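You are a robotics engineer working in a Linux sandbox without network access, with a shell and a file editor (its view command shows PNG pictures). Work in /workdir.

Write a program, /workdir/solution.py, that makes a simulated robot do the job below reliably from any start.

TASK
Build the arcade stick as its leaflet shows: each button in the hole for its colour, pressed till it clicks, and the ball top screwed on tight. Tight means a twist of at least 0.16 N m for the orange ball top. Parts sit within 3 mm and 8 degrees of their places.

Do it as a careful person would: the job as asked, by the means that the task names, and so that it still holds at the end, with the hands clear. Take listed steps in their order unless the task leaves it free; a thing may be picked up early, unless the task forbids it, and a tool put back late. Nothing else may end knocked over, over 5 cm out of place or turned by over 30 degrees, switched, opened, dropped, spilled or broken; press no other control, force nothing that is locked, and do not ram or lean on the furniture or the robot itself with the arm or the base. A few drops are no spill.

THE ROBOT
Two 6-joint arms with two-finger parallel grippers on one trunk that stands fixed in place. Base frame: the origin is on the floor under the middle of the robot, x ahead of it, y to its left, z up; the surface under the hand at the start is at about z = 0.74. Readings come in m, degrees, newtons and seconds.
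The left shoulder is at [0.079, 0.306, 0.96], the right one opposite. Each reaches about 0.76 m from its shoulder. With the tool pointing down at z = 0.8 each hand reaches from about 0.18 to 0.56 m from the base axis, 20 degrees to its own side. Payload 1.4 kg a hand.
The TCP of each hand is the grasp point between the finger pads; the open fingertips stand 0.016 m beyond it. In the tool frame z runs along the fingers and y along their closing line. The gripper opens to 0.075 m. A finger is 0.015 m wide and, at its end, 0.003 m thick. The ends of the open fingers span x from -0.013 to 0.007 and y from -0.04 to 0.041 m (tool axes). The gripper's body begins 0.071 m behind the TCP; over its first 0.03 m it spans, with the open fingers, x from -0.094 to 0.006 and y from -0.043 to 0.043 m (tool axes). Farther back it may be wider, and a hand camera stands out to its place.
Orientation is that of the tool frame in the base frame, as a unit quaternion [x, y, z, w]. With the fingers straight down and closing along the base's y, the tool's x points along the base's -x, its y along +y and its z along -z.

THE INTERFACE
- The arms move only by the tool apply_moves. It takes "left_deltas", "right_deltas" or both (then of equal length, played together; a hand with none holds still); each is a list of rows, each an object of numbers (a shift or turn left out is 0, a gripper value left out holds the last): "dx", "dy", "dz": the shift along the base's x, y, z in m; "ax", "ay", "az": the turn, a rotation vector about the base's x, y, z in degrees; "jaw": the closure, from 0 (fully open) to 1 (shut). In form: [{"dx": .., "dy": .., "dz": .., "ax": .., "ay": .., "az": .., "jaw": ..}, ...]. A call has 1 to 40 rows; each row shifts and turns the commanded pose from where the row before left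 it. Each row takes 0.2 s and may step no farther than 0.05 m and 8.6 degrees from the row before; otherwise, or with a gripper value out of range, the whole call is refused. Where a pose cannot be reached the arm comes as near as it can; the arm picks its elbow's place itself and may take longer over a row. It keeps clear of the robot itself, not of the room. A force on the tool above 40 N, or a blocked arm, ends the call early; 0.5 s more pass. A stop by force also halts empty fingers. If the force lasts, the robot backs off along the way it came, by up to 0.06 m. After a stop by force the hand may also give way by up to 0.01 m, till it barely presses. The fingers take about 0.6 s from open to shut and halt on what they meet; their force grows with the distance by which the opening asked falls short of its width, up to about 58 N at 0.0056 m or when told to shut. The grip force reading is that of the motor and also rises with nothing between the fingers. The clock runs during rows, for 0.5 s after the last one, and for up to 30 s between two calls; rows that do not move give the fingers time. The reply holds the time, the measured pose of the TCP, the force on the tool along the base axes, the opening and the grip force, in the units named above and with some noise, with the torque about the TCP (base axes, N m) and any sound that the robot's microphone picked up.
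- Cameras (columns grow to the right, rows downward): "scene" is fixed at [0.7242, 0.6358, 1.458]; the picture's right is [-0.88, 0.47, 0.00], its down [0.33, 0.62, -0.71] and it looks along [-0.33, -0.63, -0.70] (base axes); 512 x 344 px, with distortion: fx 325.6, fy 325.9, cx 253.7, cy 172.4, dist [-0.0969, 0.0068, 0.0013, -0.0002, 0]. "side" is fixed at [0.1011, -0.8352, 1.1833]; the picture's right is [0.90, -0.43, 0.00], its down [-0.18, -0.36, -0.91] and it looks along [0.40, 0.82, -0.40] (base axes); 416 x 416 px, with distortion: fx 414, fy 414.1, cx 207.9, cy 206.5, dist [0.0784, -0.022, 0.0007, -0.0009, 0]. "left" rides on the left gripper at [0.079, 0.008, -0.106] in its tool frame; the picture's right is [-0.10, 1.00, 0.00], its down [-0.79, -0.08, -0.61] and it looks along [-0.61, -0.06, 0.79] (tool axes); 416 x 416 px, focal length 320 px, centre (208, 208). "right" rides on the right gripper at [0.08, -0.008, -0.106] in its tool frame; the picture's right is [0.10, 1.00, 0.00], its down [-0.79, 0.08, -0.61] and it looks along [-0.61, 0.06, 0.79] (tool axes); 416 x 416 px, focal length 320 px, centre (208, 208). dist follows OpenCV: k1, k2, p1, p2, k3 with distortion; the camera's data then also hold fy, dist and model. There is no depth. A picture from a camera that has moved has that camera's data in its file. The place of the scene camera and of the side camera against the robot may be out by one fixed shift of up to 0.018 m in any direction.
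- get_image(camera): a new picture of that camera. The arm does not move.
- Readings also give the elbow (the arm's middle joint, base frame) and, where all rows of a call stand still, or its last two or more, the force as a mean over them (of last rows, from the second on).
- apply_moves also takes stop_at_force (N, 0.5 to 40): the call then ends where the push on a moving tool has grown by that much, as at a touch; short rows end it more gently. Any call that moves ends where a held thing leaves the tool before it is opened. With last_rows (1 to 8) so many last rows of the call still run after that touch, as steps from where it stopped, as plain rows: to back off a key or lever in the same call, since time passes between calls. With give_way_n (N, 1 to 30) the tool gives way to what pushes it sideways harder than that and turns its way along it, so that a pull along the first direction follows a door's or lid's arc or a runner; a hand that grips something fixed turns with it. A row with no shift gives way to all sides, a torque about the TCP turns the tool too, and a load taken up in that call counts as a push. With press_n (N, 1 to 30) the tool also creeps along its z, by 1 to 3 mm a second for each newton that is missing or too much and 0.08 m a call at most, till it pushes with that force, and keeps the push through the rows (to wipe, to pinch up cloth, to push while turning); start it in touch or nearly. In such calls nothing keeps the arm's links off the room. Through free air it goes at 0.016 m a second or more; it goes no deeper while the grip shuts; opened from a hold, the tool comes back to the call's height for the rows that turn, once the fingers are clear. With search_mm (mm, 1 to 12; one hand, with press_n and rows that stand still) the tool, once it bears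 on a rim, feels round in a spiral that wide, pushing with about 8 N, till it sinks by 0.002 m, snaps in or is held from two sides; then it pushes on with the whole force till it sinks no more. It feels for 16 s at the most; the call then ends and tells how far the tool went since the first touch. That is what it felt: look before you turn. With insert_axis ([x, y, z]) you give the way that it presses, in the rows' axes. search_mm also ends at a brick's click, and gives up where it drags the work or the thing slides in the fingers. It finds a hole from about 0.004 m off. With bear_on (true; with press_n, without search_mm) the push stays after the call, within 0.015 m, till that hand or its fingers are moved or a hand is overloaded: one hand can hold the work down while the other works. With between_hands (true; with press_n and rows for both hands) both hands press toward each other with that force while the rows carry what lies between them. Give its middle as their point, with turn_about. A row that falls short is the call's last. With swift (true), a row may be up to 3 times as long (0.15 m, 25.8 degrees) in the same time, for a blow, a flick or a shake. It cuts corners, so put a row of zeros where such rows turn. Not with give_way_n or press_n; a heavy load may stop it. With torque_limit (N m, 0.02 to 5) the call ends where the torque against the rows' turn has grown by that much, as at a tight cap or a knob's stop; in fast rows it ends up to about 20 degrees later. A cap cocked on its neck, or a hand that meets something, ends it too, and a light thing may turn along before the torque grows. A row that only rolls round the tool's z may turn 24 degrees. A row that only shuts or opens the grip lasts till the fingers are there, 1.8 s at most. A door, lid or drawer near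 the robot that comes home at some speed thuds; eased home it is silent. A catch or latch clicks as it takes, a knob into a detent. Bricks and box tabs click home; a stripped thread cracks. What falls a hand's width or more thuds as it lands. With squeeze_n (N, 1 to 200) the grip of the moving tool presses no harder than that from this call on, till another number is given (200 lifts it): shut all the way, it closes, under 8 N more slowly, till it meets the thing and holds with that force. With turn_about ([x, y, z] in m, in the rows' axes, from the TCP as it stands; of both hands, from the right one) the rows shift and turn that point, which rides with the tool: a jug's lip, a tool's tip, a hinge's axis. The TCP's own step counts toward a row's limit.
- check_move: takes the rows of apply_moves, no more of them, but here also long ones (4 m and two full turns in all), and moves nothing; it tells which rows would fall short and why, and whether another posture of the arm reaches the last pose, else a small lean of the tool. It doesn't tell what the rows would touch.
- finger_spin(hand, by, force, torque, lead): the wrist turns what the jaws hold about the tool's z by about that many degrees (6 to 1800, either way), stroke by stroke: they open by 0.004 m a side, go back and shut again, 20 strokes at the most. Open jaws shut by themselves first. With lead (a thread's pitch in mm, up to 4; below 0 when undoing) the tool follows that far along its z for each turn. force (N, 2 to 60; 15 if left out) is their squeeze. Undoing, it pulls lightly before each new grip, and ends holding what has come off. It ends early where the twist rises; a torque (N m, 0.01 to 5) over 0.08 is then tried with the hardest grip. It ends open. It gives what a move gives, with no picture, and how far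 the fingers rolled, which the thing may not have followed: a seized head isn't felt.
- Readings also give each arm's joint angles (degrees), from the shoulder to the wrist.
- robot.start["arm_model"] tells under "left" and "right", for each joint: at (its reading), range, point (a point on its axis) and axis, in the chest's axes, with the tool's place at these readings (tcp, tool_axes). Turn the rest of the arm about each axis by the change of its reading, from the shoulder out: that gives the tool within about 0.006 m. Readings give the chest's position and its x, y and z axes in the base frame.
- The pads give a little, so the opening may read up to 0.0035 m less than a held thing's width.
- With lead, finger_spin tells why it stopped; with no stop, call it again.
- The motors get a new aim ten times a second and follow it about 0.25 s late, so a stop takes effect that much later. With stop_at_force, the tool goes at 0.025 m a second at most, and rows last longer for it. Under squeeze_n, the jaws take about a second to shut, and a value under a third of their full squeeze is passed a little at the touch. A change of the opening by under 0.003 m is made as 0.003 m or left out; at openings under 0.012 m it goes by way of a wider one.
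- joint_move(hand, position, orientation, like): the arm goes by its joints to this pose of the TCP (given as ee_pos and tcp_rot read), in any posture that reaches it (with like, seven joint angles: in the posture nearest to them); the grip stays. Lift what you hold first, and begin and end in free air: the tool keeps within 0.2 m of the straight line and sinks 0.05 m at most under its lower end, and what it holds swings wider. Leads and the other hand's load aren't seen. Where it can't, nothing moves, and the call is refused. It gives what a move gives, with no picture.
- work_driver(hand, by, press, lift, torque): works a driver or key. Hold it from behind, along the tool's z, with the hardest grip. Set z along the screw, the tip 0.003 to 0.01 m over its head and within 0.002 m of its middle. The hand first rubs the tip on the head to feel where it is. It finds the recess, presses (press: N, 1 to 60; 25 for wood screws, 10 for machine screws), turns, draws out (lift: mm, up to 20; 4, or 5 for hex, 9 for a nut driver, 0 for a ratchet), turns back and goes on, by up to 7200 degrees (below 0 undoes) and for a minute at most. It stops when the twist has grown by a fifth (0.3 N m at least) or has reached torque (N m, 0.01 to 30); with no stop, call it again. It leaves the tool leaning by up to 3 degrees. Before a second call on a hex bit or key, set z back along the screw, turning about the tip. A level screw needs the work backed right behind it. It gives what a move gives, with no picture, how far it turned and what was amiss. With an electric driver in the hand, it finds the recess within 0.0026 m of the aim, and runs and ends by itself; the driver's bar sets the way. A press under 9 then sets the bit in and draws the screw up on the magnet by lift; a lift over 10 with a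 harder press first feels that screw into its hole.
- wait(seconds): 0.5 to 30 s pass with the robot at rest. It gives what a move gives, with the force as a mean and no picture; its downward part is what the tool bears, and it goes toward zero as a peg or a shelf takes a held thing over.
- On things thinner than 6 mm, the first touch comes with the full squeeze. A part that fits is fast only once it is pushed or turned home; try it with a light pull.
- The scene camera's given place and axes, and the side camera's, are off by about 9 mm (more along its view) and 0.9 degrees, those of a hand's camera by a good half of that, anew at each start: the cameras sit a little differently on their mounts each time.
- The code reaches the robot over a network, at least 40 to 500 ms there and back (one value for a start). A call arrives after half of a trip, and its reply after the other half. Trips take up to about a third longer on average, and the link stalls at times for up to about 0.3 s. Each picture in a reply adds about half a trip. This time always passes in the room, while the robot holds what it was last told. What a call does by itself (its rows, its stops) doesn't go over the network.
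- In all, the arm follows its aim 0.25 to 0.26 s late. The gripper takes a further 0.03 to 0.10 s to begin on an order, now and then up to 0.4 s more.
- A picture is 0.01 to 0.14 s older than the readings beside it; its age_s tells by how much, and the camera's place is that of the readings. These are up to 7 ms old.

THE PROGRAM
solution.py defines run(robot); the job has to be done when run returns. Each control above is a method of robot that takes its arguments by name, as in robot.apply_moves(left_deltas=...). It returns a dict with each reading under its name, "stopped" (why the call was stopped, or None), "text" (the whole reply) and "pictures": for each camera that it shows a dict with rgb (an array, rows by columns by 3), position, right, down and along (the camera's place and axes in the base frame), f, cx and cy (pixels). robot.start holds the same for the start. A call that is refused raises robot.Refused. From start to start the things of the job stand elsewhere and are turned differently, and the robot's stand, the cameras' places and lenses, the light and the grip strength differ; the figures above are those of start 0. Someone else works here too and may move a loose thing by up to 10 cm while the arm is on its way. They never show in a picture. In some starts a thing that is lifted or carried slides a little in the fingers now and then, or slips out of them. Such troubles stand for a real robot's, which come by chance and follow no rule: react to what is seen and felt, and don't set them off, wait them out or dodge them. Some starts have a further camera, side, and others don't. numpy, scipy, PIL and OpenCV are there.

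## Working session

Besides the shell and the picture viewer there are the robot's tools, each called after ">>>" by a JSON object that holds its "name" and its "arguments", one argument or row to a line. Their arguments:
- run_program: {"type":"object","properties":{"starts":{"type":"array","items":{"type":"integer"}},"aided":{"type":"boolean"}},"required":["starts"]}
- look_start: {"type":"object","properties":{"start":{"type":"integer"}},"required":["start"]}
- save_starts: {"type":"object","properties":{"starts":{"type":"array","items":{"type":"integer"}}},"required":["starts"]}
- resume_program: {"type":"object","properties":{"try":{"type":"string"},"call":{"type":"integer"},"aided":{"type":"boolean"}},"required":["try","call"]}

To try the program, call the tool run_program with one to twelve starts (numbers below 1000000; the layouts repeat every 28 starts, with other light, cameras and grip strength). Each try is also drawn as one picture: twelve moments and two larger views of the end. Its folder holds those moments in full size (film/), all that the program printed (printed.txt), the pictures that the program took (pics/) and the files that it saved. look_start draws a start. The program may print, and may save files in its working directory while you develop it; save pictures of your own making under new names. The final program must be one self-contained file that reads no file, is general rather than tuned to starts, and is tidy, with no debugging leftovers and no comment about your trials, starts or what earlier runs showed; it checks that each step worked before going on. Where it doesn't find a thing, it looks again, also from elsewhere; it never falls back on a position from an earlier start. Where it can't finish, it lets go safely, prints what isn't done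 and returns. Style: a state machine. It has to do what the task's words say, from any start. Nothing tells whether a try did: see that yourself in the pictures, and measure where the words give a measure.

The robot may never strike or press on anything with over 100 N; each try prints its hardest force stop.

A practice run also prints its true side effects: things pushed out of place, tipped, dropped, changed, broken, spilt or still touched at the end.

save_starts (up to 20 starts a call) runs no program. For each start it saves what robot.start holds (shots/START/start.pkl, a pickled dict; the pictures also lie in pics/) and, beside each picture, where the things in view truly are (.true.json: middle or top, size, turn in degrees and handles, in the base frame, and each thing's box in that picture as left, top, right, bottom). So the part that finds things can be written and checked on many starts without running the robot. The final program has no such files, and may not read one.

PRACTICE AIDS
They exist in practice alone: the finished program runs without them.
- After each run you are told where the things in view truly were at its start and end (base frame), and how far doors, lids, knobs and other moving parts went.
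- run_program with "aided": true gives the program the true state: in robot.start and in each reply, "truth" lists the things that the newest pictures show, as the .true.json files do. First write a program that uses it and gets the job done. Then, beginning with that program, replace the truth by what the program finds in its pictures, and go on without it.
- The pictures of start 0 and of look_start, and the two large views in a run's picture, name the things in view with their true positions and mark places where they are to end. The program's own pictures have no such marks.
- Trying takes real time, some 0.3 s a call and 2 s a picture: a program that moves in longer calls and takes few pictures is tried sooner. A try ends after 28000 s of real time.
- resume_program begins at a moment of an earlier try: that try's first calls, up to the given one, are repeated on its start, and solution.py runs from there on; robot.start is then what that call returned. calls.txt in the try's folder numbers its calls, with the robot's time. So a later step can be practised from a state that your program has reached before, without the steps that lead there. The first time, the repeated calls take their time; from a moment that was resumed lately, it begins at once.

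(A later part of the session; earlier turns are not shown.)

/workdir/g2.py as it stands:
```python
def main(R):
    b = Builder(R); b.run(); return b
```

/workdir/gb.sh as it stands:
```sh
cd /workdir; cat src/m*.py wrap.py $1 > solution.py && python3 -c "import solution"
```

```bash
cd /workdir && sh gb.sh g2.py && cat src/m5_hand.py src/m6_builder.py
```

```text
# ---------------------------------------------------------------------------------------------
# What a hand can do

class Setback(Exception):
    """Something did not go as planned."""


HARDEST = 200              # N; asks for the gripper's full force
STILL = np.zeros(6)
PROBE = 10 * MM            # how far a part is sent past a rim, to tell whether it follows
FEELING = 1.5              # N; the push with which a part feels its way in
TWIST = 0.8 * DEG          # of the palm rest as it feels for its pegs, for each mm of rubbing
FINGERTIP = 16 * MM        # beyond the TCP
BALL_OPENING = BALL.width + 20 * MM
BALL_TORQUE = 0.3          # N m; well above the 0.16 that make the ball tight
MOST_BALL_TURNS = 7
SHAFT_OPENING = 32 * MM
DRAG_GIVE = 7 * MM         # by which the hand falls behind its readings as it slides the case


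class Hand:
    """An arm at work on the bench. The part that it holds has its guess in the tool's frame."""

    def __init__(self, arm, bench):
        self.arm, self.bench = arm, bench
        self.part, self.parked, self.tours = None, False, 0
        self.target = None         # the tool's pose at the work that it last set out for

    # -- getting about

    def look(self):
        reply = self.arm.link.call('get_image', camera=self.arm.side)
        return View(reply['pictures'][self.arm.side], self.arm)

    def balls(self, opening=None):
        balls = hand_balls(self.arm, max(self.arm.opening, opening or 0))
        if self.part:
            points = carry(self.part.guess.pose, self.part.shape.hull())
            balls = np.vstack([balls, np.c_[points, np.zeros(len(points))]])
        return balls

    def expect(self, stopped):
        if stopped:
            raise Setback(f'the {self.arm.side} arm {stopped}')

    def travel(self, pose, opening=None):
        arm, self.parked = self.arm, False
        arm.get_in_step()
        for margin in (18 * MM, 8 * MM):
            path = find_path(arm, arm.q, arm.joints_for(pose), self.balls(opening),
                             self.bench.solids(), margin)
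            if path is not None:
                break
        else:
            raise Setback(f'the {arm.side} arm finds no free way')
        self.expect(arm.follow(path, opening=opening))
        if length(step_between(arm.command, arm.reading) / np.repeat([25 * MM, 6 * DEG], 3)) > 1:
            arm.in_step = False
            raise Setback(f'the {arm.side} arm falls short')

    def come_above(self, tool, opening=None, height=HOVER):
        self.target = tool
        self.travel(shift(*way_up(tool) * height) @ tool, opening)

    def rise(self, height=HOVER):
        """Lifts the tool, as far as the arm reaches."""
        arm = self.arm
        q = arm.joints_for(rigid(np.eye(3), np.linspace(0, height, 6)[:, None] * way_up(arm.pose)) @ arm.pose)
        self.expect(arm.follow(q[:max(np.cumprod(arm.slack(q) > 0).sum(), 2)]))

    def station(self, heading, reach, height, pitch):
        """A pose of the tool round the arm's base; the heading counts toward the arm's own side."""
        heading *= np.sign(self.arm.chain.base[1]) * DEG
        place = self.arm.chain.base + [reach * np.cos(heading), reach * np.sin(heading), height]
        return tool_pose(place, heading, pitch * DEG)

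    def park(self):
        if not self.parked:
            self.travel(self.station(60, 0.24, 1.0, 0))
            self.parked = True

    def views_from(self, poses):
        """Looks from those of the poses that the hand can get to."""
        for pose in poses:
            try:
                self.travel(pose, None if self.part else FULL_OPENING)
            except Setback:
                continue
            yield self.look()

    def views_of(self, target, nearest, count):
        self.tours += 1
        return self.views_from(vantages(self.arm, self.balls(FULL_OPENING), self.bench.solids(),
                                        target, nearest, count, self.tours))

    def survey(self, swing):
        """Looks all round from high up; swing (degrees) turns the whole tour."""
        rounds = (0.25, 0.95, -17), (0.24, 1.03, 6), (0.41, 0.97, 12)
        return self.views_from(self.station(heading + swing, *pose)
                               for k, pose in enumerate(rounds)
                               for heading in range(100 - 12 * k, -55, -35)[::(-1) ** k])

    def get_clear(self):
        """Lifts the hand off what it may touch, with its part if it still holds that freely."""
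        if self.part and (self.has_lost() or self.part.shape is BALL and self.is_caught()):
            self.part = None
        if not self.part:
            self.arm.grip(self.arm.opening + FINGER_ROOM)
        self.rise(np.clip(TABLE + 0.16 - self.arm.pose[2, 3], 0, 0.08))

    # -- taking and leaving parts

    def watch(self, part, drift):
        """Measures a loose part anew, after the camera may have drifted by these steps (columns)."""
        points = carry(part.guess.pose, part.shape.hull())
        view = unobstructed(self.look(), self.bench, points, part)
        drift = transfer(view.eye, part.guess.pose[:3, 3]) @ drift
        part.guess = part.guess.widened(drift * np.repeat([[1], [0]], 3, 0))
        if part.shape is not REST and view.shows(view.project(points), 2, BY_THING).mean() < 0.6:
            return
        fit = fit_part(view, part.shape, part.guess)
        coloured = has_colour(view, carry(fit.seen, part.shape.hull()), LOOKS[part.name][0], 'wood')
        if fit.merit + fit.score * coloured < 0.3:
            self.bench.loose.remove(part)
            raise Setback(f'the {part.name} is not where it was seen')
        part.guess = fit

    def take(self, part, tool):
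        arm, shape = self.arm, part.shape
        grasp, up = invert(part.guess.pose) @ tool, way_up(tool)
        self.come_above(tool, shape.width + FINGER_ROOM)
        self.watch(part, np.c_[arm.doubt(arm.q), columns(3 * MM, 3 * MM, 0, 0, 0, 0)])
        for height in (18 * MM, 0, 0):
            target = shift(*up * height) @ part.guess.pose @ grasp
            if length(target[:3, 3] - arm.pose[:3, 3]) > 2 * MM:
                self.expect(arm.descend(target))
                self.watch(part, arm.play(arm.q))
        self.bench.loose.remove(part)
        self.expect(arm.grip(0, squeeze_n=HARDEST))
        if not shape.width / 2 < arm.opening < shape.width + 2 * MM:
            raise Setback(f'the fingers have missed the {part.name}')
        self.part = Part(part.name, shape, squared(shape, part.guess.carried(invert(arm.pose))))
        self.loosen(0.6 * MM, DEG)
        self.rise()

    def loosen(self, slide, tilt):
        """Allows for the held part having slid between the pads and turned about their line."""
        pivot = transfer(self.part.place, self.part.guess.pose[:3, 3])
        self.part.guess = self.part.guess.widened(columns(slide, 0.3 * MM, slide, 0, 0, 0),
                                                  pivot @ columns(0, 0, 0, 0.5 * DEG, tilt, 0.5 * DEG))

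    def has_lost(self):
        return self.arm.opening < self.part.shape.width / 2

    def held_in(self, view, blind=False):
        """The held part as the view shows it; failing that and if blind, as it is thought to be."""
        part = self.part
        if self.has_lost():
            raise Setback(f'the {part.name} has slipped out')
        fit = fit_part(view, part.shape, part.guess.carried(view.tool))
        if fit.score < 0.25 or fit.surprise > 3.5:
            self.loosen(3 * MM, 10 * DEG)
            fit = fit_part(view, part.shape, part.guess.carried(view.tool), draws=120)
            if fit.score < 0.2 and blind:
                return part.guess.carried(view.tool)
            if fit.score < 0.2:
                raise Setback(f'the {part.name} cannot be made out in the fingers')
            part.guess = fit.carried(invert(view.tool))
            self.loosen(0.3 * MM, DEG)
        return fit

    def let_go(self):
        part, self.part = self.part, None
        self.expect(self.arm.grip(part.shape.width + FINGER_ROOM))
        self.rise()

    def set_down(self, tool):
        """Sets the part on the table, where it would be with the tool at this pose."""
        arm, part = self.arm, self.part
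        spot = tool @ part.guess.pose
        self.come_above(tool)
        view = self.look()
        inside = invert(view.tool) @ self.held_in(view, blind=True).pose
        self.expect(arm.descend(shift(z=-3 * MM) @ spot @ invert(inside)))
        left = displaced(spot, step_between(spot, arm.pose @ inside) * [1, 1, 0, 0, 0, 1])
        guess = Guess(left, columns(MM, MM, 0.5 * MM, 0, 0, 2 * DEG * (part.shape is REST)))
        steady = part.shape is REST or part.shape is not BALL and tilt_of(left) < DEG
        self.bench.loose.append(Part(part.name, part.shape, guess, studied=steady))
        self.let_go()

    # -- fitting parts

    def aim(self, step):
        """Looks at the held part and the case. Returns the tool's pose, as a function of the
        part's height, that has the part above its seat."""
        view = self.look()
        held = self.held_in(view)
        case = case_in(view.without([carry(held.seen, step.shape.hull())]), self.bench)
        if case is None or case.sought > 30 and case.share < 0.5:
            raise Setback('the case is not where it was seen')
        likes = step.seat(case.pose, 0) @ step.shape.likes
        seat = likes[(likes[:, :3, :3] * held.pose[:3, :3]).sum((1, 2)).argmax()]
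        if step.shape is not REST:
            seat = seat @ turn('z', bearing((invert(seat) @ held.pose)[:3, 0]))
        tool = seat @ invert(held.pose) @ view.tool
        q = self.arm.joints_for(shift(z=step.release) @ tool)[None]
        if self.arm.slack(q) < 0 or clearance(self.arm, q, hand_balls(self.arm, self.arm.opening),
                                              self.bench.solids()) < -3 * MM:
            raise Setback(f'the {step.name} has shifted too far in the fingers')
        return lambda height: shift(z=height) @ tool

    def feel_in(self, tool_at, rim, widths):
        """Lowers the part on to a rim and, if need be, rubs it about on it. True once it is past."""
        arm, rows, inside = self.arm, np.arange(1, 41), self.part.guess.pose
        for width in widths:
            if width:
                swell = width * np.sin(rows * np.pi / 40)
                spiral = swell * MM * np.exp(2j * np.pi * rows / 7 + 1j * width)
                twists = swell * TWIST * (self.part.shape is REST) * np.sin(2 * np.pi * rows / 11)
                poses = tool_at(rim) @ inside @ turn('z', twists) @ invert(inside)
                self.expect(arm.bear(shift(spiral.real, spiral.imag) @ poses, -FEELING * UP))
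            self.expect(arm.descend(tool_at(rim - PROBE)))
            if arm.pose[2, 3] < tool_at(rim - PROBE / 3)[2, 3]:
                return True
        return False

    def is_caught(self):
        """Whether the held part stays where it is under a light pull."""
        before = self.arm.pose
        self.expect(self.arm.go(shift(z=12 * MM) @ before, stride=3 * MM))
        return self.arm.pose[2, 3] - before[2, 3] < 4 * MM

    def insert(self, step, tool):
        """Puts the part into its seat, where it would be let go with the tool at this pose."""
        arm, top = self.arm, step.rims[0]
        above = shift(z=top - step.release) @ tool
        self.come_above(tool, height=top - step.release + 25 * MM)
        for widths in ((0, 3, 4.5), (0, 4, 6), (0, 5, 7)):
            self.expect(arm.descend(shift(z=12 * MM) @ above))
            tool_at = self.aim(step)
            if all(self.feel_in(tool_at, rim, widths[step.shape is REST:]) for rim in step.rims) or (
                    step.shape is BALL and self.is_caught()):
                self.expect(arm.descend(tool_at(step.release)))
                return self.let_go()
            above = tool_at(top)
            self.expect(arm.go(shift(z=22 * MM) @ above, stride=5 * MM))
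        raise Setback(f'the {step.name} does not go in')

    def press(self, tool):
        """Presses with the shut fingers, harder and harder. True once something has clicked."""
        arm = self.arm
        tool = tool @ shift(x=np.clip(35 * MM * tool[2, 0], -6 * MM, 6 * MM))      # to their lowest edge
        self.come_above(tool, 0, 20 * MM)
        self.expect(arm.descend(tool))
        arm.link.sounds.clear()
        for force in (15, 21, 28):
            ramp = force * np.r_[np.linspace(0, 1, 8), 1, 1, 0.6, 0.3, 0]
            self.expect(arm.bear(np.tile(tool, (len(ramp), 1, 1)), -ramp[:, None] * UP))
            if clicked := any('snap' in sound or 'click' in sound for sound in arm.link.sounds):
                break
        self.rise(35 * MM)
        return clicked

    def come_to(self, tool, opening):
        """Goes down to a pose that is meant against the case. Returns the correction that it needed."""
        self.come_above(tool, opening)
        case = case_in(self.look(), self.bench)
        if case is None or case.sought > 30 and case.share < 0.5:
            raise Setback('the case is not where it was seen')
        correction = case.pose @ invert(self.bench.case)
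        self.expect(self.arm.descend(correction @ tool))
        return correction

    def screw(self, stroke):
        """Turns the ball, stroke by stroke, till its twist has twice in a row stopped the hand at once."""
        arm, reached, turned, stops = self.arm, len(stroke) // 2, 0, 0
        stroke = arm.joints_for(self.come_to(stroke[reached], BALL_OPENING) @ stroke)
        while stops < 2:
            if turned > MOST_BALL_TURNS * 360 * DEG:
                raise Setback('the ball top does not get tight')
            arm.get_in_step()
            self.expect(arm.follow(stroke[:reached + 1:2][::-1], swing=8.3 * DEG))
            self.expect(arm.rows([STILL], opening=0, squeeze_n=HARDEST))
            if abs(arm.opening - BALL.width) > 6 * MM:
                raise Setback('the fingers have missed the ball top')
            stopped = arm.follow(stroke, torque_limit=BALL_TORQUE) or ''
            reached = length(stroke - arm.q).argmin()
            arm.grip(BALL_OPENING)
            if 'torque' not in stopped and 'left the tool' not in stopped:
                self.expect(stopped)
            stops = stops + 1 if 'torque' in stopped and reached * HEADING_STEP < 40 * DEG else 0
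            turned += max(reached * HEADING_STEP, 40 * DEG)
        self.rise()

    def drag(self, tool, way):
        """Slides the case over the table by its shaft, pulling harder till it has come along."""
        arm = self.arm
        self.come_to(tool, SHAFT_OPENING)
        self.expect(arm.grip(0, squeeze_n=HARDEST))
        if not 5 * MM < arm.opening < 17 * MM:
            raise Setback('the fingers have missed the shaft')
        start, way = arm.pose, way + DRAG_GIVE * unit(way)
        for force in np.arange(0, 20, 1.5):
            self.expect(arm.bear((shift(*way) @ start)[None], force * unit(way), stride=3 * MM))
< truncated lines 307-345 >
... before it was slid
        self.part = self.transfer = self.focus = None
        self.touched = False               # whether the step's part has been brought to its seat
        self.setbacks, self.insertions, self.slides = Counter(), Counter(), Counter()

    def run(self):
        state = self.look_around
        while state:
            try:
                state = state()
            except (Setback, self.link.robot.Refused) as setback:
                print(f'Setback: {setback}.')
                self.setbacks[self.progress] += 1
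                state = self.recover if self.setbacks[self.progress] <= MOST_SETBACKS else self.finish

    @property
    def progress(self):
        return len(self.bench.fitted)

    @property
    def step(self):
        return self.bench.steps[0]

    @property
    def arms(self):
        """The arms, the one at work first."""
        return [hand.arm for hand in sorted(self.hands, key=lambda hand: hand is not self.hand)]

    def use(self, arm):
        """Puts an arm to work, with the other out of its way."""
        for hand in self.hands:
            if hand.arm is not arm:
                hand.park()
        self.hand = next(hand for hand in self.hands if hand.arm is arm)
        return self.hand

    def hand_for(self, place):
        """The hand that is to look at a place."""
        return self.use(min(self.arms, key=lambda arm: length((place - arm.chain.base)[:2])
                            + 0.06 * (arm is not self.hand.arm)))

    # -- getting to know the scene

    def look_around(self):
        swing = (0, 12, -10)[self.surveys % 3]
        self.views = [view for arm in self.arms for view in self.use(arm).survey(swing)]
        self.surveys += 1
        return self.find_case

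    def sees_case(self, pose):
        """Looks closely for the case near a pose, and notes it if the printed rings bear it out."""
        self.bench.case, steps = pose, []
        for view in self.hand_for(pose[:3, 3]).views_of(pose[:3, 3], 0.27, 4):
            fit = fit_case(view, Guess(pose, ROUGH_DOUBT))
            if fit and fit.matched > 180 - 4 * self.progress and fit.share > 0.7 - 0.012 * self.progress:
                if self.bench.terrain and length(carry(fit.pose, RING_MIDDLES) - carry(pose, RING_MIDDLES)).max() < 2 * MM:
                    return True
                steps.append(step_between(pose, levelled(fit.pose)))
                self.views.append(view)
                if not view.arm.calibrated:
                    break
        if steps:
            self.bench.case = levelled(displaced(pose, np.median(steps, 0)))
        return bool(steps)

    def find_case(self):
        self.hand.park()
        fixed = [View(self.link.call('get_image', camera=name)['pictures'][name])
                 for name in ('scene', 'side') if name in self.link.robot.start['pictures']]
        known = [] if self.bench.case is None else [self.bench.case]
        if any(map(self.sees_case, known)) or any(map(self.sees_case, case_candidates(fixed + self.views)[:5])):
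            return self.calibrate
        self.bench.case = None
        raise Setback('the case is not to be seen')

    def calibrate(self):
        """Has each arm look at the case from many postures, and fits its errors to what it sees."""
        for arm in self.arms:
            rough, earlier = self.bench.case, [view for view in self.views if view.arm is arm]
            close = list(self.use(arm).views_of(rough[:3, 3], 0.2, 3 if arm.calibrated else 7))
            self.views += close
            if arm.calibrated:
                continue
            spread = ROUGH_SPREAD * (1e-3 if any(other.calibrated for other in self.arms) else 1)
            arm.sightings, arm.finger_fit = [], fit_fingers(arm, close + earlier[::4])
            for view in close + earlier:
                view.relocate()
                doubt = ROUGH_DOUBT / (1 + len(arm.sightings)) ** 2
                sighting = sight_case(view, Guess(self.bench.case, doubt))
                if sighting:
                    arm.sightings.append(sighting)
                    self.bench.case = arm.calibrate(rough, spread)
            if not arm.calibrated:
                raise Setback(f'the {arm.side} arm cannot be calibrated')
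        for view in self.views:
            view.relocate()
        return self.take_stock

    def take_stock(self):
        bench = self.bench
        bench.loose, bench.terrain = [], None
        find_parts(self.views, bench, bench.missing(), habit=0.1)
        bench.terrain = Terrain(self.views, bench)
        if bench.rack is None:
            bench.rack = next((part.guess.pose for part in bench.loose if part.shape is WASHER), None)
        return self.choose

    # -- fetching a part

    def choose(self):
        if not self.bench.steps:
            return self.finish
        seat = self.step.seat(self.bench.case)[:3, 3]
        parts = [part for part in self.bench.loose if part.name == self.step.name]
        if not parts:
            self.focus = seat
            raise Setback(f'the {self.step.name} is not to be seen')
        self.part = min(parts, key=lambda part: length(part.place - seat))
        self.focus = self.part.place
        return self.plan if self.part.studied else self.study

    def study(self):
        """Looks at the part from several sides, to see just how it lies."""
        part, shape = self.part, self.part.shape
        views = list(self.hand_for(part.place).views_of(part.place, 0.14 + shape.hull()[:, 0].max(),
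                                                        4 if shape is BALL else 2))
        fit = examine(views, self.bench, shape, part.place[:2], bearing(part.guess.pose[:3, 0]), 0.04, part)
        if fit is None or fit.score < 0.35:
            self.bench.loose.remove(part)
            raise Setback(f'the {part.name} is not where it was seen')
        part.guess, part.studied = fit, True
        if shape is WASHER and on_rails(fit.pose):
            self.bench.rack = fit.pose = along_rails(views, fit.pose)
        if shape is REST and shows_underside(views, fit.pose):
            fit.pose = fit.pose @ shift(z=shape.height) @ turn('x', np.pi)
        hole = find_hole(views, self.bench, part.place) if shape is BALL else None
        if hole is not None:
            turned = shift(*part.place) @ turn('z', bearing(-hole)) @ turn('y', np.arccos(-hole[2]))
            part.guess = Guess(shape.resting(turned @ shift(*-shape.middle), ground(self.bench, part.place[:2])),
                               fit.doubt)
        return self.plan

    def plan(self):
        bench, step, part = self.bench, self.step, self.part
        if self.slides[self.progress] < MOST_SLIDES and self.awkward_steps():
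            self.slides[self.progress] += 1
            return self.make_room
        tilt = tilt_of(part.guess.pose)
        self.transfer = plan_transfer(
            self.arms, step, part.guess.pose, step.seat(bench.case, step.release),
            lambda: spots_for(bench, part, lying=tilt > 100 * DEG), bench.solids(part),
            direct=part.shape is not BALL or tilt < DEG)
        if self.transfer.cost == np.inf:
            bench.loose.remove(part)
            raise Setback(f'the {part.name} is out of reach')
        return self.pick

    def awkwardness(self, step, bench):
        """The cost of the harder end of a step: of taking its part, or of holding it at its seat."""
        part = self.part if step is self.step else next(
            (part for part in bench.loose if part.name == step.name), None)
        poses = [step.seat(bench.case, step.release)] + ([part.guess.pose] if part else [])
        return max(min(holding_costs(arm, step.shape, pose, bench.solids(part))[0].min()
                       for arm in self.arms) for pose in poses)

    def awkward_steps(self):
        """The steps for which the case had better stand elsewhere. As the case is slid by its
        bare shaft, the steps after the cover are thought of in time."""
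        steps = {BIG_BUTTON: [self.step], SMALL_BUTTON: [self.step],
                 COVER: self.bench.steps}.get(self.step.shape, [])
        return [step for step in steps if self.awkwardness(step, self.bench) > AWKWARD]

    def make_room(self):
        """Slides the case a little, if that brings a part or its seat within reach."""
        bench, steps = self.bench, self.awkward_steps()
        self.home = bench.case if self.home is None else self.home

        def cost(way):
            moved = bench.with_case(dragged(bench.case, way))
            step = step_between(self.home, moved.case)
            gap = min(moved.case_solid().distance(carry(part.guess.pose, part.shape.hull())).min()
                      for part in bench.loose)
            if way.any() and (length(step[:3]) > MOST_SHIFT or length(step[3:]) > MOST_SWING or gap < 6 * MM):
                return np.inf
            return (sum(min(self.awkwardness(step, moved), 30) for step in steps)
                    + length(way) / (20 * MM) + 6 * max(1 - gap / (20 * MM), 0) * way.any())

        way = min([np.zeros(3), *np.vstack([circle(far * MM, 0, 18) for far in (8, 18, 28, 38)])], key=cost)
        handle = carry(bench.case, np.r_[STICK, 24 * MM][None])[0]
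        touch = plan_touch(self.arms, handle, 6 * MM, SHAFT_OPENING, bench.solids())
        if not way.any() or touch is None:
            self.slides[self.progress] = MOST_SLIDES
            return self.plan
        self.use(touch[0]).drag(touch[1], way)
        bench.case = dragged(bench.case, way)
        return self.plan if self.sees_case(bench.case) else self.look_around

    def pick(self):
        self.use(self.transfer.arm).take(self.part, self.transfer.take)
        return self.bring if self.transfer.spot is None else self.hand_over

    def hand_over(self):
        """Sets the part down where it can be taken in a better way."""
        tool = plan_delivery(self.hand.arm, self.hand.part, self.transfer.spot, self.bench.solids())
        if tool is None:
            return self.put_aside
        self.hand.set_down(tool)
        return self.choose

    def put_aside(self):
        hand, bench = self.hand, self.bench
        for lying in (False, True):
            tool = plan_delivery(hand.arm, hand.part, spots_for(bench, hand.part, lying), bench.solids())
            if tool is not None:
                hand.set_down(tool)
                return self.reassess
        raise Setback(f'there is no place for the {hand.part.name}')

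    # -- fitting it

    def bring(self):
        hand, step = self.hand, self.step
        seat = step.seat(self.bench.case, step.release)
        tool = plan_delivery(hand.arm, hand.part, seat, self.bench.solids(), step.care)
        if tool is None or self.insertions[hand.part] >= 2:
            return self.put_aside
        self.insertions[hand.part] += 1
        self.focus, self.touched = seat[:3, 3], True
        hand.insert(step, tool)
        return self.inspect

    def seated(self, leeway):
        """Whether the part is seen in its seat. If it is seen askew there, it is noted as loose."""
        step, fits = self.step, []
        seat = step.seat(self.bench.case)
        for view in itertools.chain([self.hand.look()], self.views_of_seat(seat)):
            home, askew = fit_at_seat(view, self.bench, step, leeway)
            if home:
                return True
            fits += filter(None, [askew])
        if len(fits) > 1 and step.shape is not BALL:
            self.bench.loose.append(Part(step.name, step.shape, max(fits, key=lambda fit: fit.score), True))
        return False

    def views_of_seat(self, seat):
        yield from self.hand_for(seat[:3, 3]).views_of(seat[:3, 3], 0.17, 3)

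    def inspect(self):
        if not self.seated(self.step.leeway):
            raise Setback(f'the {self.step.name} is not in its seat')
        return self.secure

    def secure(self):
        return {BIG_BUTTON: self.press, SMALL_BUTTON: self.press, BALL: self.screw}.get(self.step.shape, self.tick_off)

    def press(self):
        step = self.step
        cap = step.seat(self.bench.case)[:3, 3] + (step.shape.height + MM) * UP
        touch = plan_touch(self.arms, cap, FINGERTIP, 0, self.bench.solids())
        if touch is None or not self.use(touch[0]).press(touch[1]):
            raise Setback(f'the {step.name} has not clicked')
        return self.tick_off

    def screw(self):
        step = self.step
        centre = step.seat(self.bench.case, (step.home + step.release) / 2)[:3, 3] + BALL.middle
        plan = plan_stroke(self.arms, centre, BALL_OPENING, self.bench.solids())
        if plan is None:
            raise Setback('no arm can turn the ball top')
        self.use(plan[0]).screw(plan[1])
        if not self.seated(0):
            raise Setback('the ball top is not down on the shaft')
        return self.tick_off

    def tick_off(self):
        print(f'Fitted: {self.step.name}.')
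        self.bench.fitted.append(self.step)
        self.touched = False
        for hand in self.hands:
            hand.target, hand.arm.shunned = None, []
        return self.choose

    # -- when something has gone wrong

    def recover(self):
        """Gets the hand clear, and sees to it that the next try is made in another posture."""
        hand = self.hand
        if hand.part and hand.has_lost():
            self.focus = hand.arm.pose[:3, 3]
        elif hand.target is not None:
            hand.arm.shunned.append(hand.target)
        hand.target = None
        hand.get_clear()
        return self.bring if hand.part else self.reassess

    def reassess(self):
        if self.bench.terrain is None or self.bench.case is None or not self.sees_case(self.bench.case):
            return self.look_around
        return self.search

    def search(self):
        """Looks for a part that is missing: in its seat, round the place of the trouble, all over."""
        bench, step = self.bench, self.step
        if self.touched and step.name in bench.missing() and self.seated(step.leeway):
            return self.secure
        if step.name in bench.missing():
            focus = np.r_[self.focus[:2], ground(bench, self.focus[:2])]
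            find_parts(list(self.hand_for(focus).views_of(focus, 0.28, 4)), bench, bench.missing(), habit=0.04)
        return self.look_around if step.name in bench.missing() else self.choose

    def finish(self):
        """Sets down what is held, gets the hands out of the way and tells what is not done."""
        for action in (self.hand.get_clear, lambda: self.hand.part and self.put_aside(),
                       *(hand.park for hand in self.hands)):
            try:
                action()
            except (Setback, self.link.robot.Refused) as setback:
                print(f'Setback: {setback}.')
        left = ', '.join(step.name for step in self.bench.steps)
        print(f'Not done: {left}.' if left else 'The arcade stick is built.')


def run(robot):
    Builder(robot).run()
```

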